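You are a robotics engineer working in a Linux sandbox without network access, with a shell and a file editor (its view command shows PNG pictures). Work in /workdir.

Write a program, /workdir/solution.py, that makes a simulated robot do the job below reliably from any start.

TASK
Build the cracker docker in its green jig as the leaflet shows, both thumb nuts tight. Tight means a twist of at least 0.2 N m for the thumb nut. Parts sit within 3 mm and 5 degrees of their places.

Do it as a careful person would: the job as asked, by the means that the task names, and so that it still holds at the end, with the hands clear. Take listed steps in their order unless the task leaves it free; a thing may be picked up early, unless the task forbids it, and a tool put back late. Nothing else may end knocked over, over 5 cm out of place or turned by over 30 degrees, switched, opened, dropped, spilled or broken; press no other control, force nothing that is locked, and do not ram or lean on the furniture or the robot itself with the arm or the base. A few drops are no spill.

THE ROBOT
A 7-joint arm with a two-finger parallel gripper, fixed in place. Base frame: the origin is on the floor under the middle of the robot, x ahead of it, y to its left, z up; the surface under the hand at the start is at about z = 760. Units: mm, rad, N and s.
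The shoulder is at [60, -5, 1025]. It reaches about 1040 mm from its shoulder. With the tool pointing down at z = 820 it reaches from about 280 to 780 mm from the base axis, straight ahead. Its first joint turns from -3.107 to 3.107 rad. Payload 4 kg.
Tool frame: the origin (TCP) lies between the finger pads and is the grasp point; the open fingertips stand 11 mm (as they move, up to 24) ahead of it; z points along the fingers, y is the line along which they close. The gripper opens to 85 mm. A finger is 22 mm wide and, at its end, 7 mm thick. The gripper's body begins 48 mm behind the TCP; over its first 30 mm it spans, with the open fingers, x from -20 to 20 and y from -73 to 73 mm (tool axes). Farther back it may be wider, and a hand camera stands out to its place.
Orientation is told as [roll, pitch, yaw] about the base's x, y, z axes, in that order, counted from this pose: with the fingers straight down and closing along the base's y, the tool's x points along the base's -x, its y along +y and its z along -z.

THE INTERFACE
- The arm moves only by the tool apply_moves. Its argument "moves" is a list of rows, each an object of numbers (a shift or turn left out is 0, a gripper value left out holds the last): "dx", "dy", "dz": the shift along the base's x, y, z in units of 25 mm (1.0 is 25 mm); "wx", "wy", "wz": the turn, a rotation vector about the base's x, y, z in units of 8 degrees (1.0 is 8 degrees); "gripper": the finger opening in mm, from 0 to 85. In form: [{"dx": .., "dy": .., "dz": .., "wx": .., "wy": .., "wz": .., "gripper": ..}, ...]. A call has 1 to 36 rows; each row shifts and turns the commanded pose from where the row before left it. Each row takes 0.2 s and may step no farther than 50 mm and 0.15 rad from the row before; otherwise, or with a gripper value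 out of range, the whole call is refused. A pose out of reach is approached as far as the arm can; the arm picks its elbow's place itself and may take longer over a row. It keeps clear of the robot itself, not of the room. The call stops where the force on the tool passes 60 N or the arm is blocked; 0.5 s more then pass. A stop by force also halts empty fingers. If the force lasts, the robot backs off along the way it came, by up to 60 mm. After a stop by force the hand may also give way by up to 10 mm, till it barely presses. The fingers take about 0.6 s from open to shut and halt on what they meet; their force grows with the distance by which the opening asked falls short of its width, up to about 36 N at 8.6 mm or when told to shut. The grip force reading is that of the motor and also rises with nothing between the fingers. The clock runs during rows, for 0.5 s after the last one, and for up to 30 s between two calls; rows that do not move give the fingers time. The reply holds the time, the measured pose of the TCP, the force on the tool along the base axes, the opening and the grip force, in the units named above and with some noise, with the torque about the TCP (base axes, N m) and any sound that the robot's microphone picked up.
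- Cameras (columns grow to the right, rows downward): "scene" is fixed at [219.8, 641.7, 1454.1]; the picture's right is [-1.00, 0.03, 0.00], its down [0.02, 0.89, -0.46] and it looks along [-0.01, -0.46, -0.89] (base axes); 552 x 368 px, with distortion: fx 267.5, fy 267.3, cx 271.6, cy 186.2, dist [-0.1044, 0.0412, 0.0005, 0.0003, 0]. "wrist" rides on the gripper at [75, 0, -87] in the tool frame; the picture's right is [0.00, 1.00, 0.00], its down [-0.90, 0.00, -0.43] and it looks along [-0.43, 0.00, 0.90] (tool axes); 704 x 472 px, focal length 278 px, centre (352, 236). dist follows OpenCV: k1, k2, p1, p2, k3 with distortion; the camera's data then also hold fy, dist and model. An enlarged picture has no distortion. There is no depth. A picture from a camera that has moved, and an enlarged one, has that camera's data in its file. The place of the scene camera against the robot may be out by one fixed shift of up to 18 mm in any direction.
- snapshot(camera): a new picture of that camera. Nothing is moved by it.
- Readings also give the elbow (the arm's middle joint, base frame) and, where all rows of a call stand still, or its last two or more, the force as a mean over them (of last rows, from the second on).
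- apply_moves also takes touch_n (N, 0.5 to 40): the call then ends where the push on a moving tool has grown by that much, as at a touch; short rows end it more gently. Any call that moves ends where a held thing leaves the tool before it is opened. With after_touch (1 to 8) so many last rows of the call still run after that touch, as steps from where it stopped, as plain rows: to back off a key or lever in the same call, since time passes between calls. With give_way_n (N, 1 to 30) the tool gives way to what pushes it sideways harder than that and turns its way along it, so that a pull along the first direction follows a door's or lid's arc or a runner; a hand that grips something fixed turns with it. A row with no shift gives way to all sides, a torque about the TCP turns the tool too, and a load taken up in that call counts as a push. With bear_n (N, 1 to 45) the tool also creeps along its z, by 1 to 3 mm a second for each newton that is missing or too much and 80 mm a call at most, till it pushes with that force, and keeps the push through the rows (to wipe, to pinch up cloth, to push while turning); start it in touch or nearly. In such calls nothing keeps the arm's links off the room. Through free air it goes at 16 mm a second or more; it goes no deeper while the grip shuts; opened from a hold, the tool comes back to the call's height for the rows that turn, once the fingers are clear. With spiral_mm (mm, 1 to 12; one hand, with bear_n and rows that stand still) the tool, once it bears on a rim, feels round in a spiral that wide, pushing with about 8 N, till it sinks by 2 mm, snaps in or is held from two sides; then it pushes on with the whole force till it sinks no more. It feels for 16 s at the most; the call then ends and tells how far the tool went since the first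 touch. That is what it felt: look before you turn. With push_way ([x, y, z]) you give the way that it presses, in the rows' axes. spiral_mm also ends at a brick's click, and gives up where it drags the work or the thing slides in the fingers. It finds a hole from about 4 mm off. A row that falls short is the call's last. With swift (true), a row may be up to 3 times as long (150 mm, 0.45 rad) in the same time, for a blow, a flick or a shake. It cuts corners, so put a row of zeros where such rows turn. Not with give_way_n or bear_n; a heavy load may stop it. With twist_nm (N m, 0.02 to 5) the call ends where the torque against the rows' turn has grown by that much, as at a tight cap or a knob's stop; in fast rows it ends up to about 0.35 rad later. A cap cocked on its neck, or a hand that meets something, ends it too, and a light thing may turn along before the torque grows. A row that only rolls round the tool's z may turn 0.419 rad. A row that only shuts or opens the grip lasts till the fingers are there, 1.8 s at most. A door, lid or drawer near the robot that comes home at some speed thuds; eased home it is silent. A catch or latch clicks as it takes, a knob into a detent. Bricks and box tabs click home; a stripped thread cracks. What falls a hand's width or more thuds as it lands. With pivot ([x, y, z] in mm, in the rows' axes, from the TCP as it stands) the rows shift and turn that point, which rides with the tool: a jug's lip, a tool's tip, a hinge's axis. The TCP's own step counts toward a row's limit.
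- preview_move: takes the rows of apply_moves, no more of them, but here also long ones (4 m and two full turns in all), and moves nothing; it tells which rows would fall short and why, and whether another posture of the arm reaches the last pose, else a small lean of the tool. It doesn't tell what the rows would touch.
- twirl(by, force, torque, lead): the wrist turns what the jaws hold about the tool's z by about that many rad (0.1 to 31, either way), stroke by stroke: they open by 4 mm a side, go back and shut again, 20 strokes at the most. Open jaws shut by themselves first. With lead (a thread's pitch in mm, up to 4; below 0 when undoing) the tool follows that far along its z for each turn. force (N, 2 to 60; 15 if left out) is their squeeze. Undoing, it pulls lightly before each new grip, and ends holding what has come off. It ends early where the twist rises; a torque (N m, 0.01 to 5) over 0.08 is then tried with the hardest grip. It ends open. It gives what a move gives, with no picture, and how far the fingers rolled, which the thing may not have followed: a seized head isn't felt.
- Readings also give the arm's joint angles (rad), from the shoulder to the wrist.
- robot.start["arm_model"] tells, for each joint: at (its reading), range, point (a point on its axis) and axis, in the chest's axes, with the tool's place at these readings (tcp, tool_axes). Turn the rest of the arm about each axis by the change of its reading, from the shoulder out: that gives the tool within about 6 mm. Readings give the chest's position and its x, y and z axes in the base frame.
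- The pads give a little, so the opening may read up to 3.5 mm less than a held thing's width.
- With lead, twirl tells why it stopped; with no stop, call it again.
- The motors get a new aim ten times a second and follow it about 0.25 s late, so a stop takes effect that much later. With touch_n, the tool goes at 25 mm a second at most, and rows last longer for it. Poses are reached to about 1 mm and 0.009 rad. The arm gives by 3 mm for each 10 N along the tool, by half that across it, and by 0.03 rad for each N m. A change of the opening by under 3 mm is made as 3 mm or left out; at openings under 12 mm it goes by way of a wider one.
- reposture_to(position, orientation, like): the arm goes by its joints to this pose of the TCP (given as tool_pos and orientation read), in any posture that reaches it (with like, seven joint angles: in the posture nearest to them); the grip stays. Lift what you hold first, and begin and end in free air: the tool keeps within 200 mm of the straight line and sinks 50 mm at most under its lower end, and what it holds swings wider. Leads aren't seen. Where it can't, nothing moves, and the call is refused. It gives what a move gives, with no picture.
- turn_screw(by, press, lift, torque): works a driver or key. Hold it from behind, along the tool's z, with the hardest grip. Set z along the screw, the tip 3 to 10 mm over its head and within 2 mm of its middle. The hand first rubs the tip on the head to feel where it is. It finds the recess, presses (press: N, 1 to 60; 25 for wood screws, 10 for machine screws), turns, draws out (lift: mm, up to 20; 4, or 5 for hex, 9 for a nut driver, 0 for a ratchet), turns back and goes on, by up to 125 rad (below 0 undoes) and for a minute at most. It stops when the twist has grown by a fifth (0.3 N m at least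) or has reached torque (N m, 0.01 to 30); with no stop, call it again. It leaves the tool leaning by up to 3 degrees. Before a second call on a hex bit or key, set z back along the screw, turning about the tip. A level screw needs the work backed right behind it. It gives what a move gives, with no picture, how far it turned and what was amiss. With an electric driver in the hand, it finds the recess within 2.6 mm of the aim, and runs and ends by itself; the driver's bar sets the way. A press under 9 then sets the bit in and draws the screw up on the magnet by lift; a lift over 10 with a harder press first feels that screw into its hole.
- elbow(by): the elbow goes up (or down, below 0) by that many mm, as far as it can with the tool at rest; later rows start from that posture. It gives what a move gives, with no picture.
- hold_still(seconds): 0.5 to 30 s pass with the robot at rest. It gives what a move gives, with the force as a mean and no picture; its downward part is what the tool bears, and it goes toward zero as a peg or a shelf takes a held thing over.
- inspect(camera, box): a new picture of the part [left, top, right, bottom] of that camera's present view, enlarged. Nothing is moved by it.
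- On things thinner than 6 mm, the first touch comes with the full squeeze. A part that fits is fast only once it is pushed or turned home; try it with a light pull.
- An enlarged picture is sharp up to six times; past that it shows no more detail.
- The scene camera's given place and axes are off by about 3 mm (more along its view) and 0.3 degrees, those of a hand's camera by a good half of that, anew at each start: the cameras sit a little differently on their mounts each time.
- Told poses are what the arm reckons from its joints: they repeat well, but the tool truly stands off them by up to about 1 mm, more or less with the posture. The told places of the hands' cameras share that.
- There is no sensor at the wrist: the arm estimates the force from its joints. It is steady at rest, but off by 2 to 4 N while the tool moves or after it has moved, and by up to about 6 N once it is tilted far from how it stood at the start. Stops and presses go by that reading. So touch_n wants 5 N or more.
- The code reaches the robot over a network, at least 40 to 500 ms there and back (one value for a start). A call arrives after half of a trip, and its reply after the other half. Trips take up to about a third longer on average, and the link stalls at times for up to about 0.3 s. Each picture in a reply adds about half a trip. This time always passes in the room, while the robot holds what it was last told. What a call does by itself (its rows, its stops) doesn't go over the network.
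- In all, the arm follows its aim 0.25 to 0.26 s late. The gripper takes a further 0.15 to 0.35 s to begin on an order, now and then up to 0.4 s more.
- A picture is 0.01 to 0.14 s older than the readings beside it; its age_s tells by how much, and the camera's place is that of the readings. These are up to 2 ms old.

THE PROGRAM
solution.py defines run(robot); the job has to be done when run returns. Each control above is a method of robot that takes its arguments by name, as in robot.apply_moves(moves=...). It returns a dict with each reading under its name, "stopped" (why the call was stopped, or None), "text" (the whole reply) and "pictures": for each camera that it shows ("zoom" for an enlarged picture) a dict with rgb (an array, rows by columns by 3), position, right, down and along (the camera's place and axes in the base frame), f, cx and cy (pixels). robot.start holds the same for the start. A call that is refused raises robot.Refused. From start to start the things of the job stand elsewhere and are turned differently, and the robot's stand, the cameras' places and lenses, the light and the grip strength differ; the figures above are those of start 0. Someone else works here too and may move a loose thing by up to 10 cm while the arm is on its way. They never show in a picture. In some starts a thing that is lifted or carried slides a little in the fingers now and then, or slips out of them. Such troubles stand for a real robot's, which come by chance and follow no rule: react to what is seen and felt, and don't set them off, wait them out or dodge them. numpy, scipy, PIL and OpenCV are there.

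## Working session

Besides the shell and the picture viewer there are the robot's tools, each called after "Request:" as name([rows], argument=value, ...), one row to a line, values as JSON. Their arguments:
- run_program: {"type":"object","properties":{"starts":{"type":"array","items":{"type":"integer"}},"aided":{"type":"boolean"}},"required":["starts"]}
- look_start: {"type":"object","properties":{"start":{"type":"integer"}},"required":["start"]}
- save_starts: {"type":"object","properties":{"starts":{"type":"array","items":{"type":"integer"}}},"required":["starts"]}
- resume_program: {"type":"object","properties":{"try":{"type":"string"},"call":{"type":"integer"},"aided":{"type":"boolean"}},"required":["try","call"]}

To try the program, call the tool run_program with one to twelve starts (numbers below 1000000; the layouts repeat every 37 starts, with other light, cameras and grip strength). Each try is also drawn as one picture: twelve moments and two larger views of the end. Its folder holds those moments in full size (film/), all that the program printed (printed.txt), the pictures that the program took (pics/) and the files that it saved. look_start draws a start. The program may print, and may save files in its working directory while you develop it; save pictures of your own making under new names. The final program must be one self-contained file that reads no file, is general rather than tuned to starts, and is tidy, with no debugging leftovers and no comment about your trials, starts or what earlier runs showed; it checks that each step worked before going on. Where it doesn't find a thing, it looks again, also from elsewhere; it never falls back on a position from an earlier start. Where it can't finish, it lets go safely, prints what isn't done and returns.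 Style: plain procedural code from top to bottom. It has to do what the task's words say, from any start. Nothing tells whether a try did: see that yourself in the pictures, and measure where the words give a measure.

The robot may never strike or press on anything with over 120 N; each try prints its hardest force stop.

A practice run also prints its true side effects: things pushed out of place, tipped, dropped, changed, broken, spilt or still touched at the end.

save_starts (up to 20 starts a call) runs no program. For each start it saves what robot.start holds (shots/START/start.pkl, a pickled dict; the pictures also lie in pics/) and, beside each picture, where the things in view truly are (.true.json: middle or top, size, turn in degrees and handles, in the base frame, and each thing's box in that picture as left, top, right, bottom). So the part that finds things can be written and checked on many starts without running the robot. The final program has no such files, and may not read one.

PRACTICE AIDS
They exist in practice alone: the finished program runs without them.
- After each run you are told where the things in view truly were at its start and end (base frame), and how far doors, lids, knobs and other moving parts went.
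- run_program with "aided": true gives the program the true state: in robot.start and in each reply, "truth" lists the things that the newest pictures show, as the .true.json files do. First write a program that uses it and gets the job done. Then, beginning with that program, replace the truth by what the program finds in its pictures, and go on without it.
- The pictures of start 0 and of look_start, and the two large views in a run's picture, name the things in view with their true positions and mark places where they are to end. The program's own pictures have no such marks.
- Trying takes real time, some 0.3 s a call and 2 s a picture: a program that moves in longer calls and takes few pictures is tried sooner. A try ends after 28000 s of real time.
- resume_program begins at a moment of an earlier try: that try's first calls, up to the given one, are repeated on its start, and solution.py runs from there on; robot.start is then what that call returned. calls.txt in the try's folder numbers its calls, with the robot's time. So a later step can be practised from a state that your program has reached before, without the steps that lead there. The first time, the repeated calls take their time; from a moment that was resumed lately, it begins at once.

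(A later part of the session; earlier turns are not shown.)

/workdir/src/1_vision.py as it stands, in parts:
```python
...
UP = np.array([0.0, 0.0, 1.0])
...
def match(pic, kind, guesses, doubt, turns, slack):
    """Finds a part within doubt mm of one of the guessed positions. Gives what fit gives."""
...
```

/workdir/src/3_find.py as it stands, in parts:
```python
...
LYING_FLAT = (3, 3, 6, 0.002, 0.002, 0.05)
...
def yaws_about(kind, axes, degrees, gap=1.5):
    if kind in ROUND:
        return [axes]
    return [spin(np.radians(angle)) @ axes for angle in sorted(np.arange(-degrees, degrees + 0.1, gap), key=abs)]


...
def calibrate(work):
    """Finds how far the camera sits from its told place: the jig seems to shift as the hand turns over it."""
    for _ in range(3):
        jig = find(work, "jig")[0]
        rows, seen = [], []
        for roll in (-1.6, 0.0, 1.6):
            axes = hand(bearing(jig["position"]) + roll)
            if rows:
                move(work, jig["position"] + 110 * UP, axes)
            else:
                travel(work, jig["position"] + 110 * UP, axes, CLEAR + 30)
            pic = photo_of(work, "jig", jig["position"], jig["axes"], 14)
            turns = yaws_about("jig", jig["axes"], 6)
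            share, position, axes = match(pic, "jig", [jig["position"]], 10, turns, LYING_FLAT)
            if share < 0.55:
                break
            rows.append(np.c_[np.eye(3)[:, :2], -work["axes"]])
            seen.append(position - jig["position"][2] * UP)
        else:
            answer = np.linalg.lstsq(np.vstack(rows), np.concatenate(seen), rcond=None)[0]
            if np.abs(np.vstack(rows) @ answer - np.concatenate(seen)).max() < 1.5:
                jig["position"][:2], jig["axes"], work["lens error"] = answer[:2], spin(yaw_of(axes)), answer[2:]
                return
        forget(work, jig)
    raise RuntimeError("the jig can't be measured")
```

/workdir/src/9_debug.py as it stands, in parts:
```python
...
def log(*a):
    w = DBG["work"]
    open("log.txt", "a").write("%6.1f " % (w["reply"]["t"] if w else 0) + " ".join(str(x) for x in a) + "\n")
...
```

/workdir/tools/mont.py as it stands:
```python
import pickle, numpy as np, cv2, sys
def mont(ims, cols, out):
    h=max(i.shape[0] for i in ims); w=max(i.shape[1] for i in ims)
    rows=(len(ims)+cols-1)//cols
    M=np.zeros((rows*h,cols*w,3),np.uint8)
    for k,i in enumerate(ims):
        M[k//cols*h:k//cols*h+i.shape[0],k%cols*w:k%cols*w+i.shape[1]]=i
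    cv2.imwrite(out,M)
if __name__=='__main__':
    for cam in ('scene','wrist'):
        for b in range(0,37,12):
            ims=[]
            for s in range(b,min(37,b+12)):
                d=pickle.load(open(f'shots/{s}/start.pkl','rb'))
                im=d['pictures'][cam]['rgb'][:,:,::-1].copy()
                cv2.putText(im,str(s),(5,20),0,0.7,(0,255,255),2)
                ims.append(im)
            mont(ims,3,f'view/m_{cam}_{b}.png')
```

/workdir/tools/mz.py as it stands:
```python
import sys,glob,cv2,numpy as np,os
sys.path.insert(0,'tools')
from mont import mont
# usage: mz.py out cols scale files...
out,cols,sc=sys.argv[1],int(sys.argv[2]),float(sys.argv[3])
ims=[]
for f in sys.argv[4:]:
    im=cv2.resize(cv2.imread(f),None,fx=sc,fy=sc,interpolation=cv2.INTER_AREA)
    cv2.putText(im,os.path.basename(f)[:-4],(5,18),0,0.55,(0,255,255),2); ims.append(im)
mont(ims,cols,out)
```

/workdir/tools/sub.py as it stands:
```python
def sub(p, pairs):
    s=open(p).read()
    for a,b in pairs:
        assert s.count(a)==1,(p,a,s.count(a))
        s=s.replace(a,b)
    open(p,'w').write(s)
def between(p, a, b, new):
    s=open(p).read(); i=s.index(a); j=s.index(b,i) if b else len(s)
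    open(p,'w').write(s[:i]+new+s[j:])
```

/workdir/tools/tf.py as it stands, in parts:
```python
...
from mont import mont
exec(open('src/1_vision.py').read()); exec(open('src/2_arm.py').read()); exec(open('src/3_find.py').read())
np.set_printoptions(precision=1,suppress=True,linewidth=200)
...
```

```bash
cd /workdir && python - <<'EOF'
import sys; sys.path.insert(0,'tools')
from sub import *
sub('src/3_find.py',[('''            turns = yaws_about("jig", jig["axes"], 6)
            share, position, axes = match(pic, "jig", [jig["position"]], 10, turns, LYING_FLAT)
            if share < 0.55:
''','''            guesses = [jig["position"] + rise * UP for rise in range(-8, 9, 2)]
            share, position, axes = match(pic, "jig", guesses, 10, yaws_about("jig", jig["axes"], 6), LYING_FLAT)
            if share < 0.65:
''')])
EOF
cat > lg.sh <<'EOF'
#!/bin/sh
sed -E 's/<(fit_part|run|<module>|_run_cod[a-z]*)//g; s/ q \[.*//; s/ +/ /g; s/<[a-z_<]*//' /workdir/runs/$1/log.txt | cut -c1-${2:-190}
EOF
echo 21; ./lg.sh 020_start21 150 | awk '/STEP 9/{f=1} f' | head -32; echo 29; ./lg.sh 020_start29 150 | awk '/STEP 7/{f=1} f' | head -24; echo 23; ./lg.sh 020_start23 150 | awk '/STEP 13/{f=1} f' | head -24
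```

```text
21
 516.2 STEP 9 ('guide wheel', -30.0, 130) [-43.4 678.5 778.8] tilt 19 lean 30 turn 0 side -1 heading 115 real 847
 526.9 m107 anyhow guide wheel 0.93 [-44.6 680.5 775.8] tilt 18 True
 531.4 m108 anyhow guide wheel 0.93 [-44.4 680.7 776.1] tilt 19 True
 535.6 take True op 55.9
 540.5 DROP guide wheel 55 [-41.4 665.6 841.3]
 548.1 m109 anyhow guide wheel 0.98 [-45. 672.8 772.8] tilt 15 True
 548.1 STEP 9 ('guide wheel', -30.0, 130) [-44.5 671.5 777.6] tilt 15 lean 30 turn 0 side -1 heading 117 real 891
 558.4 m110 anyhow guide wheel 0.91 [-45.1 673.3 775. ] tilt 16 True
 563.1 m111 anyhow guide wheel 0.91 [-45.1 673.4 775.4] tilt 16 True
 567.3 take True op 55.9
 572.7 ! ["out of reach, approached as far as the arm can: row 4 (row 4: the arm would meet the robot's body; short by 14.0 mm and 0.122 rad)"] [-16. 
 572.7 move failed [237.9 484.8 968.8] err [-253.9 164.2 -0. ] [1.698, 0.492, 0.054, 1.791, 2.36, -0.117, -2.32] F [-1.0, 0.4, -0.4]
 572.7 bring_over False op 55.9
 575.2 ! ["out of reach, approached as far as the arm can: row 1 (row 1: the arm would meet the robot's body; short by 4.0 mm and 0.035 rad)"] [-16.5 
 575.2 move failed [237.9 484.8 968.8] err [-254.4 164.1 -1.3] [1.693, 0.496, 0.047, 1.792, 2.358, -0.113, -2.316] F [-1.3, 0.1, 0.2]
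 575.2 bring_over False op 55.9
 577.8 ! ["out of reach, approached as far as the arm can: row 1 (row 1: the arm would meet the robot's body; short by 4.0 mm and 0.035 rad)"] [-16.3 
 577.8 move failed [237.9 484.8 968.8] err [-254.2 164.2 -2.4] [1.688, 0.497, 0.042, 1.792, 2.356, -0.11, -2.313] F [-1.3, -0.1, 1.1]
 577.8 bring_over False op 55.9
 580.3 ! ["out of reach, approached as far as the arm can: row 1 (row 1: the arm would meet the robot's body; short by 4.0 mm and 0.035 rad)"] [-16.4 
 580.3 move failed [237.9 484.8 968.8] err [-254.3 164.2 -1.4] [1.693, 0.496, 0.047, 1.792, 2.356, -0.113, -2.314] F [-0.8, -0.3, 0.6]
 580.3 bring_over False op 55.9
 582.8 ! ["out of reach, approached as far as the arm can: row 1 (row 1: the arm would meet the robot's body; short by 4.0 mm and 0.035 rad)"] [-16.4 
 582.8 move failed [237.9 484.8 968.8] err [-254.3 164.2 -1.4] [1.693, 0.496, 0.047, 1.792, 2.356, -0.113, -2.314] F [-0.7, -0.1, 0.7]
 582.8 bring_over False op 55.9
 585.3 ! ["out of reach, approached as far as the arm can: row 1 (row 1: the arm would meet the robot's body; short by 4.0 mm and 0.035 rad)"] [-16.4 
 585.3 move failed [237.9 484.8 968.8] err [-254.3 164.2 -1.4] [1.693, 0.496, 0.047, 1.792, 2.356, -0.113, -2.314] F [-0.7, -0.1, 0.8]
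 585.3 bring_over False op 55.9
 587.9 ! ["out of reach, approached as far as the arm can: row 1 (row 1: the arm would meet the robot's body; short by 4.0 mm and 0.035 rad)"] [-16.4 
 587.9 move failed [237.9 484.8 968.8] err [-254.3 164.2 -1.4] [1.693, 0.496, 0.047, 1.792, 2.356, -0.113, -2.314] F [-0.7, -0.2, 0.9]
 587.9 bring_over False op 55.9
 590.5 ! ["out of reach, approached as far as the arm can: row 1 (row 1: the arm would meet the robot's body; short by 4.0 mm and 0.035 rad)"] [-15.3 
29
 461.4 STEP 7 ('fluted wheel', -30.0, 100) [391. 273.1 783. ] tilt 0 lean 30 turn -20 side -1 heading -0 real 691
 469.3 m081 anyhow fluted wheel 0.74 [390.5 272.6 778. ] tilt 4 True
 469.3 m082 seen_anyhow fluted wheel 0.79 [390.4 272.9 783. ] d [ 0.1 -0.1 -0.1] rot [-0. -0. 0.]
 475.0 m083 anyhow fluted wheel 0.78 [390.1 273.1 778.2] tilt 3 True
 475.0 m084 seen_anyhow fluted wheel 0.78 [390. 273.2 783. ] d [ 0. -0. -0.2] rot [-0. -0. 0.]
 480.2 take True op 53.2
 486.5 DROP fluted wheel 55 [378.3 271.8 842.9]
 494.5 m085 anyhow fluted wheel 0.79 [371.5 271.7 778.2] tilt 22 True
 494.5 STEP 7 ('fluted wheel', -30.0, 100) [369.7 271.4 782.8] tilt 22 lean 30 turn -20 side -1 heading -169 real 736
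 508.9 m086 anyhow fluted wheel 0.80 [371.3 271.8 774.7] tilt 24 True
 514.4 m087 anyhow fluted wheel 0.75 [370.8 271.9 774.9] tilt 20 True
 520.4 take True op 54.0
 530.7 m088 measure_site studs 0.88 [273.3 358.2 925.9] d [-0.4 -0.1 -0.2] rot [-0. 0. -0.]
 530.7 m089 measure_held fluted wheel 0.72 [212.1 290.4 959.9] d [ 0. -0.2 -0.2] rot [-0. -0.7 -0. ]
 536.7 bring_over True op 54.0
 537.8 ! ["out of reach, approached as far as the arm can: row 1 (row 1: the arm would meet the robot's body; short by 4.0 mm and 0.0 rad)"] [242.6 33
 537.8 move failed [244. 339.7 948. ] err [-1.4 -0.1 11. ] [-1.34, -0.183, -2.569, 2.105, 0.421, 0.658, -1.302] F [0.6, 0.7, -0.1]
 537.8 lower 158.0 got 169.0 mouth [ 1.4 0.1 -0. ] F [0.6, 0.7, -0.1] op 54.0
 539.8 m090 measure_held fluted wheel 0.71 [248.4 340.7 956.5] d [ 0.9 -0.3 0.3] rot [-0. -0.3 -0. ]
 541.5 lower 175.6 got 175.4 mouth [ 1.3 -0.1 -0. ] F [1.6, 2.1, -1.5] op 54.0
 542.8 ! ["out of reach, approached as far as the arm can: row 2 (row 2: the arm would meet the robot's body; short by 4.0 mm and 0.0 rad)"] [242.8 34
 542.8 move failed [244. 339.6 888.9] err [-1.2 0.4 71.3] [-1.333, -0.182, -2.56, 2.101, 0.417, 0.661, -1.297] F [0.6, 1.4, -0.7]
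 542.8 lower 99.0 got 170.3 mouth [ 1.2 -0.4 -0. ] F [0.6, 1.4, -0.7] op 54.0
 545.6 ! ["stopped in row 3: the arm was blocked (forearm on the robot'"] [243. 340.2 952.1] op 54.0 F [-0.9, 1.9, -0.5]
23
1106.5 STEP 13 ('cheek plate', 0.0, 136.5) [735.1 116.9 779. ] tilt 0 lean 20 turn 0 side 1 heading 0 real 1835
1114.5 m184 examine cheek plate 0.97 [732.9 118.8 782.6] d [-2.2 1.9 3.6] rot [ 0. 0. -0.1]
1119.3 m185 examine cheek plate 0.97 [732.6 118.6 782.7] d [ 0.1 -0.7 3.7] rot [0. 0. 0.1]
1119.3 take False op 49.9
1126.8 m186 examine cheek plate 0.99 [731.7 117.7 781. ] d [0.1 0.2 2. ] rot [-0. -0. -2.4]
1126.8 STEP 13 ('cheek plate', 0.0, 136.5) [731.8 117.7 779. ] tilt 0 lean 20 turn 0 side 1 heading 0 real 1863
1135.8 m187 examine cheek plate 0.97 [732.8 119. 782.8] d [1. 1.3 3.8] rot [-0. 0. -0.1]
1140.3 m188 examine cheek plate 0.97 [732.7 118.7 782.9] d [ 0.4 -0.9 3.9] rot [0. 0. 0.]
1140.3 take False op 49.9
1148.1 m189 examine cheek plate 0.99 [732. 117.9 781.2] d [-0.4 -0.3 2.2] rot [-0. -0. -2.5]
1148.1 STEP 13 ('cheek plate', 0.0, 136.5) [732. 117.9 779. ] tilt 0 lean 20 turn 0 side 1 heading 0 real 1891
1157.3 m190 examine cheek plate 0.97 [732.6 118.8 782.3] d [0.6 0.9 3.3] rot [ 0. 0. -0.1]
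1161.8 m191 examine cheek plate 0.97 [732.7 119. 783.1] d [ 0.5 -0.3 4.1] rot [0. 0. 0.]
1161.8 take False op 49.9
1169.5 m192 examine cheek plate 0.99 [732.1 118. 781. ] d [-0.1 -0. 2. ] rot [ 0. -0. -2.5]
1169.5 STEP 13 ('cheek plate', 0.0, 136.5) [732.1 118. 779. ] tilt 0 lean 20 turn 0 side 1 heading 0 real 1918
1178.6 m193 examine cheek plate 0.98 [732.8 118.7 782.3] d [0.7 0.7 3.3] rot [ 0. 0. -0.]
1183.3 m194 examine cheek plate 0.97 [732.6 118.8 782.9] d [ 0.3 -0.3 3.9] rot [-0. 0. -0.]
1183.3 take False op 49.9
1190.8 m195 examine cheek plate 0.99 [731.7 117.9 781.1] d [-0.1 0.1 2.1] rot [ 0. -0. -2.5]
1190.8 STEP 13 ('cheek plate', 0.0, 136.5) [731.7 117.8 779. ] tilt 0 lean 20 turn 0 side 1 heading 0 real 1946
1200.0 m196 examine cheek plate 0.97 [732.6 118.9 782.7] d [0.9 1.1 3.7] rot [ 0. 0. -0.1]
1204.7 m197 examine cheek plate 0.98 [732.7 118.6 782.7] d [ 0.6 -0.8 3.7] rot [0. 0. 0.1]
1204.7 take False op 49.9
```

```bash
cd /workdir && grep -h "lens error" runs/020_start23/log.txt | cut -c1-40; grep calibrate runs/020_start23/log.txt | cut -c1-150; python - <<'EOF'
import re,glob,numpy as np
np.set_printoptions(precision=2,suppress=True,linewidth=200)
print('z error of close looks (median per kind)')
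for run in sorted(glob.glob('runs/01[78]_start*')+glob.glob('runs/020_start*')):
    L=open(run+'/log.txt').read(); out=[]
    for k,z in (('frame',770),('guide wheel',783),('fluted wheel',783),('pin drum',784),('sleeve',814),('handle',794),('cheek plate',779),('thumb nut',779)):
        v=[float(m.split()[2])-z for m in re.findall(r'look_again\S* %s 0\.[6-9]\d \[([^\]]*)\]'%k,L)]
        out.append(np.median(v) if v else np.nan)
    Q=np.array([[float(x) for x in m.split(',')] for m in re.findall(r' q \[([^\]]*)\]',L)])
    if len(Q): print(run[5:].ljust(12),np.round(out,1),'q2min %.2f q3max %.2f q5max %.2f q6min %.2f'%(Q[:,1].min(),abs(Q[:,2]).max(),abs(Q[:,4]).max(),Q[:,5].min()))
EOF
```

```text
  44.2 lens error [-2.   1.2 -0.1] [('gu
  35.8   m041 calibrate<run<<module><_run_code<_run_mo jig 0.92 [422.  312.1 784.2] d [ 3.6 -1.9  0.2] rot [-0.   0.  -0.1]
  40.1   m042 calibrate<run<<module><_run_code<_run_mo jig 0.93 [420.5 315.1 783.9] d [ 2.1  1.2 -0.1] rot [-0. -0. -0.]
  44.2   m043 calibrate<run<<module><_run_code<_run_mo jig 0.96 [417.5 313.5 783.7] d [-0.9 -0.5 -0.3] rot [ 0.   0.  -0.1]
z error of close looks (median per kind)
017_start13  [-0.1 -0.2  0.2 -0.2 -0.6 -0.6  0.2 -0.4] q2min 0.48 q3max 1.25 q5max 0.81 q6min 0.38
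017_start14  [ 0.2 -0.1  0.  -0.2 -0.5 -0.6  0.2 -0.4] q2min 0.33 q3max 0.76 q5max 0.54 q6min 0.24
017_start16  [-0.1 -0.3  0.2 -0.3 -1.1 -1.3 -0.9 -0.6] q2min 0.45 q3max 0.97 q5max 0.66 q6min 0.33
017_start2   [-0.1  0.   0.2  0.  -0.9 -1.2 -0.6 -0.5] q2min 0.56 q3max 1.03 q5max 0.46 q6min 0.36
017_start25  [ 0.2 -0.2  0.3 -0.4 -0.5 -0.5 -0.7 -0.2] q2min 0.62 q3max 1.34 q5max 0.88 q6min 0.36
017_start26  [-0.2  0.7  0.4 -0.1  0.3 -0.1  0.7  0. ] q2min 0.65 q3max 1.17 q5max 0.72 q6min 0.34
017_start27  [ 0.8  0.3  0.2 -0.1 -0.3  0.6  0.8 -0.1] q2min 0.44 q3max 1.45 q5max 1.31 q6min 0.25
017_start28  [-0.4 -0.1  0.  -0.3 -0.8 -0.2  0.4 -0.4] q2min 0.66 q3max 1.10 q5max 0.60 q6min 0.30
017_start30  [-0.1 -0.2 -0.3 -0.5 -0.7 -0.2 -0.5 -0.6] q2min 0.36 q3max 0.92 q5max 1.05 q6min 0.33
017_start32  [-1.  -1.4 -1.2 -1.4 -1.4 -1.8 -1.6 -1.5] q2min 0.62 q3max 1.33 q5max 0.90 q6min 0.46
017_start5   [ 0.1  0.   0.1 -0.1 -0.9 -0.8  0.2 -0.4] q2min 0.61 q3max 0.92 q5max 0.87 q6min 0.43
017_start9   [ 0.3  0.2  0.5 -0.1 -0.1  0.3  0.3 -0.1] q2min 0.62 q3max 0.75 q5max 0.56 q6min 0.33
018_start1   [ 0.2 -0.1  0.2 -0.1 -0.4 -0.2  0.4 -0.3] q2min 0.50 q3max 0.93 q5max 1.08 q6min 0.30
018_start10  [-0.2 -0.6 -0.4 -0.5 -0.8 -0.2 -0.2 -0.7] q2min 0.26 q3max 1.26 q5max 1.09 q6min 0.34
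018_start11  [-0.4 -0.4  0.  -0.6 -0.2 -0.4 -0.2 -0.4] q2min 0.58 q3max 1.06 q5max 0.71 q6min 0.33
018_start12  [-0.1  0.1  0.2 -0.2 -0.9 -0.   0.2 -0.4] q2min 0.17 q3max 1.64 q5max 1.41 q6min 0.37
018_start15  [-3.5 -0.4 -0.2 -0.4 -0.6 -0.1 -0.2 -0.6] q2min 0.48 q3max 1.02 q5max 1.28 q6min 0.36
018_start17  [-0.1 -0.2  0.2 -0.3 -0.5 -0.1  0.  -0.5] q2min 0.22 q3max 1.18 q5max 0.90 q6min 0.33
018_start18  [-3.1 -0.5 -0.1 -0.4 -0.9 -0.9 -0.3 -0.5] q2min 0.42 q3max 1.08 q5max 1.16 q6min 0.47
018_start3   [-3.1 -0.8 -0.2 -0.8 -0.9 -0.4  nan  nan] q2min 0.10 q3max 1.74 q5max 1.47 q6min 0.23
018_start4   [-0.1  0.1  0.  -0.2 -1.  -0.6 -0.2 -0.7] q2min 0.40 q3max 0.99 q5max 1.29 q6min 0.38
018_start6   [ 0.1 -0.4  0.1 -0.3 -0.5 -0.5 -0.1 -0.2] q2min 0.47 q3max 0.84 q5max 0.66 q6min 0.32
018_start7   [-0.4 -0.4 -0.7 -0.7 -1.  -0.2  0.2 -0.4] q2min 0.43 q3max 1.18 q5max 0.91 q6min 0.40
018_start8   [ 0.3  0.   0.2 -0.2 -0.8 -0.4  0.2 -0.2] q2min 0.57 q3max 0.89 q5max 0.89 q6min 0.38
020_start19  [-0.1 -0.3 -0.2 -0.5 -0.8 -0.6  nan  nan] q2min 0.56 q3max 0.76 q5max 2.62 q6min 0.28
020_start20  [-2.2 -0.6 -0.3 -0.8 -0.8 -1.1 -0.6 -1.1] q2min 0.39 q3max 1.47 q5max 1.16 q6min 0.23
020_start21  [-0.2 -0.2  0.1 -0.2  nan  nan  nan  nan] q2min 0.46 q3max 1.23 q5max 2.64 q6min -1.46
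020_start22  [ 0.4  0.1  0.3 -0.1 -0.7  0.1  0.2 -0.4] q2min 0.39 q3max 1.35 q5max 1.35 q6min 0.26
020_start23  [2.1 3.2 3.6 3.2 2.4 2.6 3.7 nan] q2min 0.23 q3max 1.40 q5max 1.61 q6min 0.00
020_start24  [ 0.3 -0.1 -0.1 -0.2 -0.4 -0.1  0.1 -0.3] q2min 0.52 q3max 1.34 q5max 1.17 q6min 0.06
020_start29  [-0.2 -0.2  0.  -0.3  nan  nan  nan  nan] q2min -0.50 q3max 2.60 q5max 1.42 q6min 0.28
020_start31  [ 0.4  0.1  0.3  0.1 -0.7 -0.5  nan  nan] q2min 0.50 q3max 1.51 q5max 1.47 q6min 0.33
020_start33  [ 0.2 -0.4  0.1 -0.4 -0.2 -0.2  0.6  0.1] q2min -1.25 q3max 2.62 q5max 1.84 q6min 0.16
020_start34  [-0.2 -0.6 -8.9 -0.5 -0.9 -0.6 -0.6 -0.8] q2min 0.30 q3max 2.04 q5max 2.40 q6min -2.06
020_start36  [ 0.2 -0.1 -4.5 -0.2 -0.3 -0.1  0.4 -0.5] q2min 0.18 q3max 1.71 q5max 1.57 q6min 0.11
```

```bash
cd /workdir && for r in 018_start15 018_start18 020_start20; do ./lg.sh $r 130 | grep " frame " | head -8; done; python tools/mz.py /tmp/a.png 2 0.9 $(for r in 018_start15 020_start20; do grep "look_again.* frame " runs/$r/log.txt | awk -v r=$r '{print "runs/"r"/"$2".jpg"}'; done)
```

```text
 10.4 m002 examine frame 0.55 [432.3 346.5 769.5] d [ 1.2 0.1 -0.5] rot [-0. -0. -2.7]
 10.4 m003 examine frame 0.49 [ 95.6 437.8 770.8] d [-1.5 2.6 0.8] rot [0. 0. 0.1]
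 10.4 m004 examine frame 0.43 [257.8 657.1 768.5] d [-2. 2.1 -1.5] rot [-0. 0. -1.8]
 10.4 m005 examine frame 0.46 [210.5 715.6 772.5] d [-2.9 3.5 2.5] rot [ 0. -0. 1.7]
 10.4 m006 examine frame 0.43 [274. 638.4 769.3] d [ 1.5 -1.8 -0.7] rot [0. 0. 1.7]
 10.4 m007 examine frame 0.42 [256.9 658.4 768.6] d [ 7.6 -7.2 -1.4] rot [-0. 0. -1.5]
 10.4 m008 examine frame 0.55 [431.3 347.2 771.8] d [-6.1 7.2 1.8] rot [-0. -0. -2.7]
 10.4 m009 examine frame 0.32 [-174.1 605. 769.7] d [-0.6 -1.4 -0.3] rot [-0. -0. -2.6]
 9.5 m002 examine frame 0.46 [596.3 261.3 768. ] d [ 1.6 -1. -2. ] rot [-0. 0. -2.4]
 9.5 m003 examine frame 0.40 [291.4 628.3 769.7] d [-4.3 3.7 -0.3] rot [ 0. -0. 0.3]
 9.5 m004 examine frame 0.42 [285. 630.7 769.7] d [-2.3 1.8 -0.3] rot [ 0. 0. -2.9]
 9.5 m005 examine frame 0.31 [593.4 303.1 771.5] d [2.9 2.8 1.5] rot [ 0. -0. -2.3]
 9.5 m006 examine frame 0.42 [284.6 630.5 770.7] d [ 7.9 -8.8 0.7] rot [ 0. 0. -2.8]
 9.5 m007 examine frame 0.40 [211.9 712. 769.7] d [-3.8 3.1 -0.3] rot [-0. -0. 0.4]
 9.5 m008 examine frame 0.42 [222.6 700.4 769.7] d [-1.5 -0.1 -0.3] rot [-0. 0. 0.3]
 9.5 m009 examine frame 0.35 [292.2 623.7 769.4] d [-7.7 7.5 -0.6] rot [-0. 0. -2.8]
 6.2 m001 examine frame 0.45 [599.1 250.1 768.7] d [ 2.1 -1.4 -1.3] rot [-0. -0. 0.4]
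 6.2 m002 examine frame 0.42 [283.2 337. 771.6] d [-3.9 9.5 1.6] rot [-0. 0. 1.5]
 6.2 m003 examine frame 0.35 [594.2 286.8 768. ] d [ 3.4 -2.7 -2. ] rot [0. 0. 1.3]
 6.2 m004 examine frame 0.36 [289.2 620.9 771.1] d [-8.5 4.6 1.1] rot [ 0. -0. -1.]
 6.2 m005 examine frame 0.28 [250.1 224.5 768.3] d [ 0.9 -1.7 -1.7] rot [-0. 0. -2.8]
 6.2 m006 examine frame 0.43 [ 32.2 396. 769.5] d [ 0.2 1.1 -0.5] rot [0. 0. 2.6]
 6.2 m007 examine frame 0.32 [476.2 478.2 770.1] d [3.6 3.2 0.1] rot [-0. -0. -7.1]
 6.2 m008 examine frame 0.31 [ 12.2 369.1 769.6] d [-0.8 -4.8 -0.4] rot [ 0. 0. -1.7]
```

View /tmp/a.png

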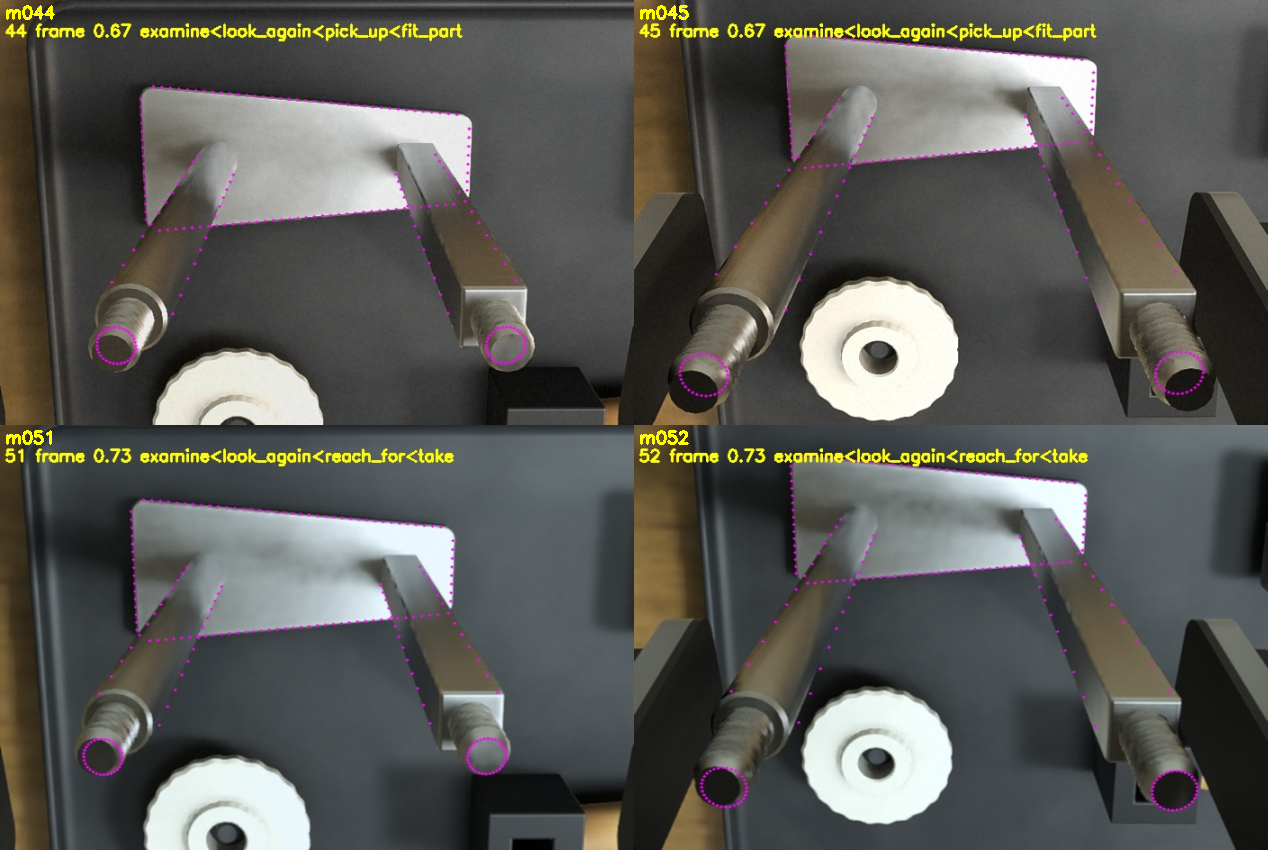

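```bash
cd /workdir && echo 19; ./lg.sh 020_start19 170 | awk '/STEP 12/{f=1} f' | grep -v "seen_anyhow" | head -26; echo 31; ./lg.sh 020_start31 170 | awk '/STEP 12/{f=1} f' | grep -v "seen_anyhow"| head -22; echo 36;  ./lg.sh 020_start36 170 | awk '/STEP 14/{f=1} f' | grep -v "seen_anyhow"| tail -22
```

```text
19
31
 937.2 STEP 12 ('sleeve', 30.0, 130) [472.2 227.6 814.6] tilt 7 lean 0 turn 180 side 1 heading -310 real 1420
 964.0 m148 anyhow sleeve 0.92 [472.2 227.7 789.2] tilt 0 True
 969.8 m150 anyhow sleeve 0.86 [471.9 227.6 788.7] tilt 0 True
 975.5 take True op 21.3
 981.4 DROP sleeve 55 [472. 223. 873.5]
 989.3 m152 anyhow sleeve 0.87 [486.4 173. 780.5] tilt 93 True
 989.3 STAND sleeve [497.6 195.3 779.3] tilt 93 {'heading': 243, 'lean': -32, 'stand': 55} cost 0.04
1020.4 m153 anyhow sleeve 0.58 [485.9 174. 781. ] tilt 92 False
1020.4 take False op 32.7
1033.0 m154 anyhow sleeve 0.73 [584.3 -48.6 777.7] tilt 84 True
1033.0 STAND sleeve [565.8 -65.3 780.1] tilt 84 {'heading': -138, 'lean': -32, 'stand': 52} cost 0.04
1063.6 m155 anyhow sleeve 0.17 [572.2 -62.8 777.1] tilt 84 False
1063.6 take False op 32.7
1076.0 m156 anyhow sleeve 0.71 [602.6 -78.7 775.9] tilt 83 True
1076.0 STAND sleeve [620. -60.9 778.7] tilt 83 {'heading': 45, 'lean': -32, 'stand': 51} cost 0.01
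1103.1 m157 anyhow sleeve 0.27 [593.6 -78.2 775.8] tilt 84 False
1103.1 take False op 32.3
1113.3 m158 anyhow sleeve 0.63 [836.2 28.7 775.1] tilt 79 True
1113.3 STAND sleeve [853.5 11.3 779.9] tilt 79 {'heading': 135, 'lean': -32, 'stand': 57} cost 0.04
1143.5 m159 anyhow sleeve 0.33 [842.4 42.1 776.9] tilt 78 False
1143.5 take False op 32.7
1149.1 ! ['out of reach, approached as far as the arm can: row 4 (row 4: joint 4 at its end (1 is at the shoulder); short by 2.0 mm and 0.052 rad)'] [815.5 44.3 971.2] op
36
1231.7 take False op 37.6
1239.6 m215 anyhow thumb nut 0.85 [589.1 80.7 777.3] tilt 44 True
1239.6 STAND thumb nut [593.8 78.3 782.7] tilt 44 {'heading': -28, 'lean': 0, 'stand': 44} cost 0.01
1253.6 m216 anyhow thumb nut 0.83 [588.8 80.3 774.6] tilt 43 False
1253.6 take False op 37.1
1261.2 m217 anyhow thumb nut 0.88 [588.8 80.7 776.4] tilt 44 True
1261.2 STAND thumb nut [593.5 78.3 781.8] tilt 44 {'heading': -27, 'lean': 0, 'stand': 44} cost 0.01
1275.6 m218 anyhow thumb nut 0.83 [588.6 80.4 774.6] tilt 43 False
1275.6 take False op 37.6
1283.4 m219 anyhow thumb nut 0.90 [588.9 80.8 775.8] tilt 44 True
1283.4 STAND thumb nut [593.5 78.4 781.3] tilt 44 {'heading': -28, 'lean': 0, 'stand': 44} cost 0.01
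1297.2 m220 anyhow thumb nut 0.80 [588.7 80.3 774.5] tilt 43 False
1297.2 take False op 37.6
1304.8 m221 anyhow thumb nut 0.89 [588.9 81. 776.1] tilt 44 True
1304.8 STAND thumb nut [593.5 78.6 781.5] tilt 44 {'heading': -28, 'lean': 0, 'stand': 44} cost 0.01
1319.0 m222 anyhow thumb nut 0.82 [588.9 80.3 774.3] tilt 43 False
1319.0 take False op 37.6
1326.4 m223 anyhow thumb nut 0.88 [589.1 80.6 775.7] tilt 44 True
1326.4 STAND thumb nut [593.7 78.2 781.1] tilt 44 {'heading': -27, 'lean': 0, 'stand': 44} cost 0.01
1340.3 m224 anyhow thumb nut 0.82 [588.9 80.4 774.3] tilt 43 False
1340.3 take False op 37.6
1348.1 m225 anyhow thumb nut 0.85 [588.8 80.7 778. ] tilt 45 True
```

```bash
cd /workdir && echo 19; ./lg.sh 020_start19 170 | awk '/DROP sleeve/{f=1} f' | grep -v "seen_anyhow\|lower\|measure_" | cut -c1-130| head -44 | tail -34; python tools/mz.py /tmp/a.png 4 0.5 runs/020_start31/m15[2-9].jpg runs/020_start36/m21[56].jpg
```

```text
19
 642.3 m137 examine handle 0.85 [644.8 157. 793.9] d [-0.1 0. -0.1] rot [0. 0. 0.]
 646.6 take True op 29.9
 655.0 bring_over True op 29.9
 679.8 press_home True op 42.5
 679.8 m140 is_seated handle 0.78 [487.1 360. 858.6] d [-0.8 -0.2 -1.3] rot [-0.1 0.2 -0.1]
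 679.8 STAND sleeve [547.3 89.4 778.6] tilt 85 {'heading': 151, 'lean': -32, 'stand': 53} cost 0.04
 691.5 m141 anyhow sleeve 0.47 [575.2 68.7 776.6] tilt 86 False
 691.5 take False op 32.4
 702.6 m142 anyhow sleeve 0.67 [566.5 74.7 778.5] tilt 86 True
 702.6 STAND sleeve [546.9 90.1 780.1] tilt 86 {'heading': 142, 'lean': -32, 'stand': 54} cost 0.04
 731.0 m143 anyhow sleeve 0.44 [582. 59. 779.7] tilt 90 False
 731.0 take False op 33.1
 741.8 m144 anyhow sleeve 0.69 [564.8 73.2 777.7] tilt 88 True
 741.8 STAND sleeve [547.1 90.9 778.6] tilt 88 {'heading': 135, 'lean': -32, 'stand': 56} cost 0.04
 769.1 m145 anyhow sleeve 0.45 [582.1 56.4 777. ] tilt 86 False
 769.1 take False op 33.1
 779.7 m146 anyhow sleeve 0.67 [573.3 84.2 777.8] tilt 88 True
 779.7 STAND sleeve [555.6 66.5 778.6] tilt 88 {'heading': -135, 'lean': -32, 'stand': 56} cost 0.04
 809.8 m147 anyhow sleeve 0.43 [559.9 87.5 778.5] tilt 89 False
 809.8 take False op 33.1
 820.9 m148 anyhow sleeve 0.67 [565.4 75.2 776. ] tilt 85 True
 820.9 STAND sleeve [547.8 92.8 778.1] tilt 85 {'heading': 135, 'lean': -32, 'stand': 53} cost 0.04
 848.9 m149 anyhow sleeve 0.46 [581.4 59.6 776.7] tilt 86 False
 848.9 take False op 32.4
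 859.6 m150 anyhow sleeve 0.75 [546.6 104.6 774.2] tilt 84 True
 859.6 STAND sleeve [560.7 125. 776.7] tilt 84 {'heading': 55, 'lean': -32, 'stand': 52} cost 0.01
 886.5 m151 anyhow sleeve 0.61 [543.3 102.4 775.5] tilt 88 True
 891.0 m152 anyhow sleeve 0.55 [543. 102.3 774.9] tilt 90 False
 891.0 take False op 33.1
 899.9 m153 anyhow sleeve 0.82 [543.7 103.8 775.7] tilt 82 True
 899.9 STAND sleeve [531.5 82.3 779.3] tilt 82 {'heading': -120, 'lean': -24, 'stand': 57} cost 0.04
 929.4 m154 anyhow sleeve 0.59 [546.5 106.9 778. ] tilt 83 False
 929.4 take False op 32.4
 939.9 m155 anyhow sleeve 0.66 [565.5 72.3 779.1] tilt 91 True
```

View /tmp/a.png

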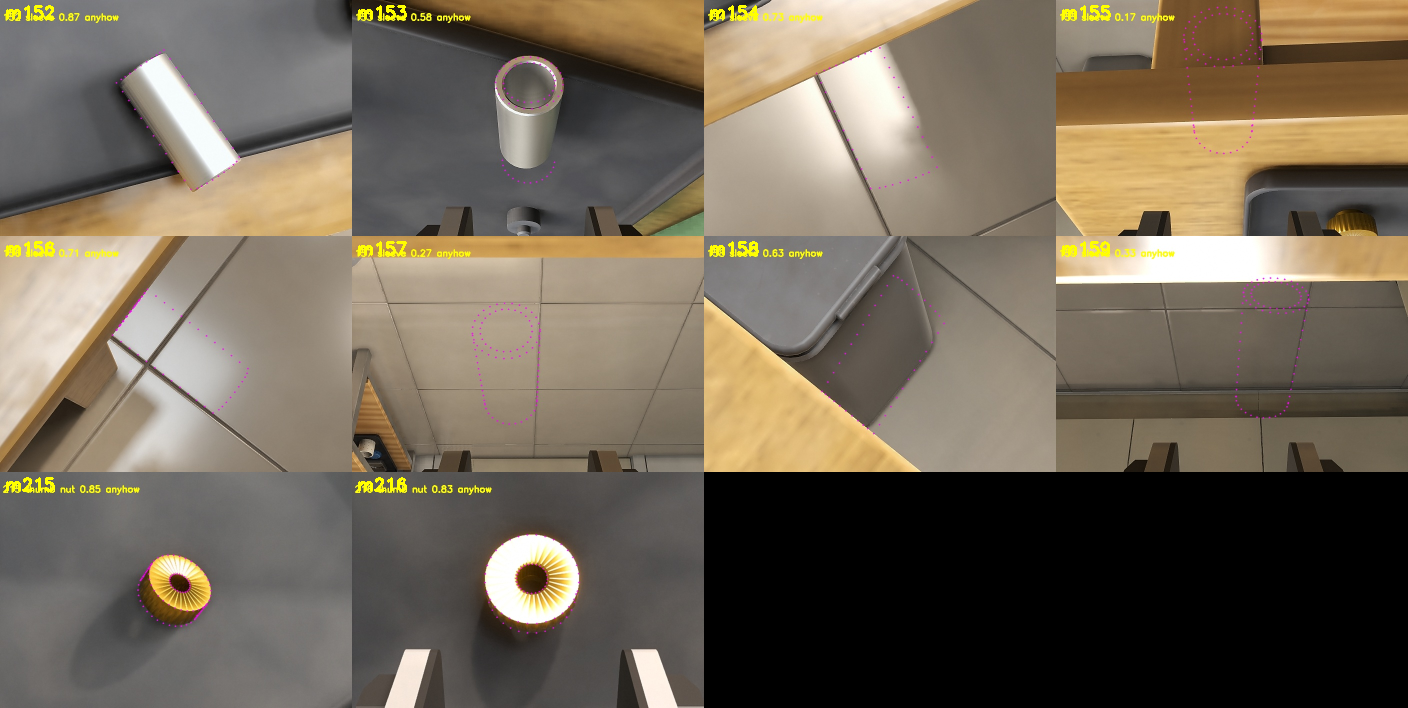

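```bash
cd /workdir && echo 33; ./lg.sh 020_start33 150 | awk '/STEP 15/{f=1} f' | grep -v "seen_anyhow\|lower\|measure_" | head -24; echo 34; ./lg.sh 020_start34 200 | awk '/STEP 14/{f=1} f' | grep -v "seen_anyhow\|lower\|measure_\|flipped\|anyhow" | head -50
```

```text
33
34
1617.2 STEP 14 ('thumb nut', -30.0, 151.5) [605.4 82. 779. ] tilt 0 lean 0 turn 170 side 1 heading 9 real 2463
1625.6 m238 examine thumb nut 0.29 [619.4 67. 778.6] d [ 14. -14.9 -0.4] rot [0. 0. 0.]
1625.6 take False op 37.1
1633.2 m239 examine thumb nut 0.83 [684.7 11.3 778.7] d [-0.5 -0.3 -0.3] rot [-0. 0. 0.]
1633.2 STEP 14 ('thumb nut', -30.0, 151.5) [656.8 30.9 779. ] tilt 0 lean 0 turn 170 side 1 heading -17 real 2483
1642.1 m240 examine thumb nut 0.31 [671.2 21.6 778.8] d [14.3 -9.3 -0.2] rot [ 0. -0. 0.]
1642.1 take False op 37.6
1650.2 m241 examine thumb nut 0.90 [635.5 61. 779.1] d [-0. 0.5 0.1] rot [ 0. 0. -0.]
1650.2 STEP 14 ('thumb nut', -30.0, 151.5) [684.7 11.4 779. ] tilt 0 lean 0 turn 170 side 1 heading 1 real 2503
1658.7 m242 examine thumb nut 0.81 [684.5 11.2 778. ] d [-0.2 -0.2 -1. ] rot [0. 0. 0.]
1663.9 m243 examine thumb nut 0.80 [684.5 10.9 778.2] d [-0.4 -0.3 -0.8] rot [0. 0. 0.]
1668.9 take True op 26.9
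1675.2 ! ['heard: thud'] [681.7 12.4 886.2] op 37.6 F [1.7, -0.7, 1.7]
1677.1 DROP thumb nut 95 [681.7 12.4 886.2]
1685.4 STEP 14 ('thumb nut', -30.0, 151.5) [635.5 61. 779. ] tilt 0 lean 0 turn 170 side 1 heading 6 real 2567
1713.9 take True op 26.9
1721.8 DROP thumb nut 55 [633.2 60.8 847. ]
1730.1 STEP 14 ('thumb nut', -30.0, 151.5) [662.9 61.7 779. ] tilt 0 lean 0 turn 170 side 1 heading 6 real 2628
1754.6 take True op 26.4
1766.8 bring_over True op 26.4
1777.9 start_nut True op 25.6
1782.5 STAND thumb nut [712.3 -18.5 778.2] tilt 88 {'heading': -115, 'lean': -32, 'stand': 56} cost 0.03
1801.3 take True op 25.6
1819.4 ! ['stopped in row 10: TOUCH; the commanded pose now lies on the'] [657. 18.7 789.9] op 25.6 F [4.0, -0.8, 1.8]
1828.2 set_down None op 38.1
1834.7 STEP 15 ('thumb nut', 30.0, 151.5) [658.6 33.1 779. ] tilt 0 lean 0 turn 170 side 1 heading 3 real 2819
1859.6 take True op 26.4
1867.5 DROP thumb nut 55 [660.2 30. 847.9]
1876.3 STEP 15 ('thumb nut', 30.0, 151.5) [689.1 32.9 779. ] tilt 0 lean 0 turn 170 side 1 heading 3 real 2880
1902.1 take True op 26.9
1907.5 ! ['out of reach, approached as far as the arm can: row 7 (row 7: joint 6, 7 at its end (1 is at the shoulder); short by 14.0 mm and 0.14 rad)'] [649.7 90. 978.1] op 26.9 F [1.2, -0.1, -0.3]
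1907.5 move failed [510.8 295.2 978.2] err [ 138.9 -205.2 -0.1] [-0.225, 1.314, -1.979, 0.951, -1.555, -2.046, 3.054] F [1.2, -0.1, -0.3]
1907.5 bring_over False op 26.9
1910.7 ! ['out of reach, approached as far as the arm can: row 2 (row 2: joint 6, 7 at its end (1 is at the shoulder); short by 7.0 mm and 0.07 rad)'] [645.4 93.3 977.3] op 26.9 F [2.3, 0.1, -1.6]
1910.7 move failed [510.8 295.2 978.2] err [ 134.6 -201.9 -0.9] [-0.229, 1.318, -1.981, 0.976, -1.566, -2.044, 3.065] F [2.3, 0.1, -1.6]
1910.7 bring_over False op 26.9
1913.8 ! ['out of reach, approached as far as the arm can: row 2 (row 2: joint 6, 7 at its end (1 is at the shoulder); short by 7.0 mm and 0.07 rad)'] [641.1 97.3 977.9] op 26.9 F [1.9, 1.3, -1.6]
1913.8 move failed [510.8 295.2 978.2] err [ 130.3 -197.9 -0.3] [-0.23, 1.316, -1.983, 1.007, -1.571, -2.042, 3.063] F [1.9, 1.3, -1.6]
1913.8 bring_over False op 26.9
1916.9 ! ['out of reach, approached as far as the arm can: row 2 (row 2: joint 6, 7 at its end (1 is at the shoulder); short by 7.0 mm and 0.07 rad)'] [636.8 100.2 977.4] op 26.9 F [2.3, 0.4, -1.0]
1916.9 move failed [510.8 295.2 978.2] err [ 126. -195. -0.8] [-0.236, 1.319, -1.988, 1.033, -1.578, -2.04, 3.065] F [2.3, 0.4, -1.0]
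1916.9 bring_over False op 26.9
1920.1 ! ['out of reach, approached as far as the arm can: row 2 (row 2: joint 6, 7 at its end (1 is at the shoulder); short by 6.0 mm and 0.07 rad)'] [632.8 103.2 977.8] op 26.9 F [1.8, -0.2, 0.1]
1920.1 move failed [510.8 295.2 978.2] err [ 122. -192. -0.4] [-0.234, 1.328, -2.009, 1.061, -1.564, -2.053, 3.058] F [1.8, -0.2, 0.1]
1920.1 bring_over False op 26.9
1923.3 ! ['out of reach, approached as far as the arm can: row 2 (row 2: joint 6, 7 at its end (1 is at the shoulder); short by 6.0 mm and 0.07 rad)'] [629.1 107. 977.3] op 26.9 F [0.9, -0.2, 0.7]
1923.3 move failed [510.8 295.2 978.2] err [ 118.3 -188.2 -0.9] [-0.237, 1.33, -2.012, 1.082, -1.571, -2.049, 3.061] F [0.9, -0.2, 0.7]
1923.3 bring_over False op 26.9
1926.4 ! ['out of reach, approached as far as the arm can: row 2 (row 2: joint 6, 7 at its end (1 is at the shoulder); short by 6.0 mm and 0.07 rad)'] [625.1 110.1 977.3] op 26.9 F [0.6, -0.3, -0.9]
1926.4 move failed [510.8 295.2 978.2] err [ 114.3 -185.1 -0.9] [-0.237, 1.33, -2.012, 1.108, -1.574, -2.047, 3.061] F [0.6, -0.3, -0.9]
```

```bash
cd /workdir && ./lg.sh 020_start34 200 | grep -n -B4 -A3 "passed\|60 N\|force on" | cut -c1-210 | head -24; grep -n "71\b" runs/020_start34/calls.txt | head -5; echo 33; ./lg.sh 020_start33 150 | grep -v "seen_anyhow\|lower\|measure_" | tail -28 | head -16; python tools/mz.py /tmp/a.png 4 0.5 $(ls runs/020_start33/m*.jpg | tail -6) runs/020_start19/m14[12].jpg
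```

```text
347-1104.6 ! ['heard: thud'] [525.2 132.9 913.2] op 32.8 F [1.3, -1.0, -0.2]
348-1106.4 DROP sleeve 95 [525.2 132.9 913.2]
349-1113.3 m203 anyhow sleeve 0.73 [447.5 375.3 778.6] tilt 88 True
350-1113.3 STAND sleeve [422.6 373.4 779.7] tilt 88 {'heading': 4, 'lean': -8, 'stand': 57} cost 11.32
351:1138.4 ! ['stopped in row 8: the force on the tool passed its limit at '] [469.4 381.8 901.8] op 33.3 F [2.9, 0.1, 1.4]
352-1138.4 take False op 33.3
353-1146.1 m204 anyhow sleeve 0.58 [314.4 249.9 778.3] tilt 90 False
354-1146.1 m205 anyhow sleeve 0.63 [349.4 214.8 778.3] tilt 91 True
66:66 71.1 s apply_moves
71:71 82.1 s apply_moves
171:171 283.8 s inspect
254:254 471.8 s apply_moves
271:271 503.8 s inspect
33
1566.5 ! ['stopped in row 11: TOUCH; the commanded pose now lies on the'] [492.3 -13.7 797.5] op 37.6 F [-0.6, 0.8, 2.4]
1568.5 take False op 37.6
1579.5 m207 anyhow thumb nut 0.83 [497.3 -7.8 772.2] tilt 33 True
1579.5 flipped share 0.89
1579.5 STAND thumb nut [496.1 -9.1 770.2] tilt 147 {'heading': -135, 'lean': -24, 'stand': 57} cost 1.87
1597.5 m208 anyhow thumb nut 0.76 [497.2 -8. 779.9] tilt 146 True
1602.6 ! ['stopped in row 10: TOUCH; the commanded pose now lies on the'] [491.8 -13.2 797.6] op 37.6 F [-2.7, 0.9, 1.9]
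1604.6 take False op 37.6
1615.8 m209 anyhow thumb nut 0.83 [497.3 -7.8 771.7] tilt 33 True
1615.8 flipped share 0.89
1615.8 STAND thumb nut [496.1 -9. 769.7] tilt 147 {'heading': -136, 'lean': -24, 'stand': 57} cost 2.13
1633.6 m210 anyhow thumb nut 0.78 [497.4 -7.8 779.5] tilt 146 True
1638.9 ! ['stopped in row 11: TOUCH; the commanded pose now lies on the'] [492.6 -13.1 798. ] op 37.2 F [-0.7, -0.1, 2.1]
1640.8 take False op 37.2
1652.1 m211 anyhow thumb nut 0.84 [497.3 -8. 772.4] tilt 33 True
1652.1 flipped share 0.91
```

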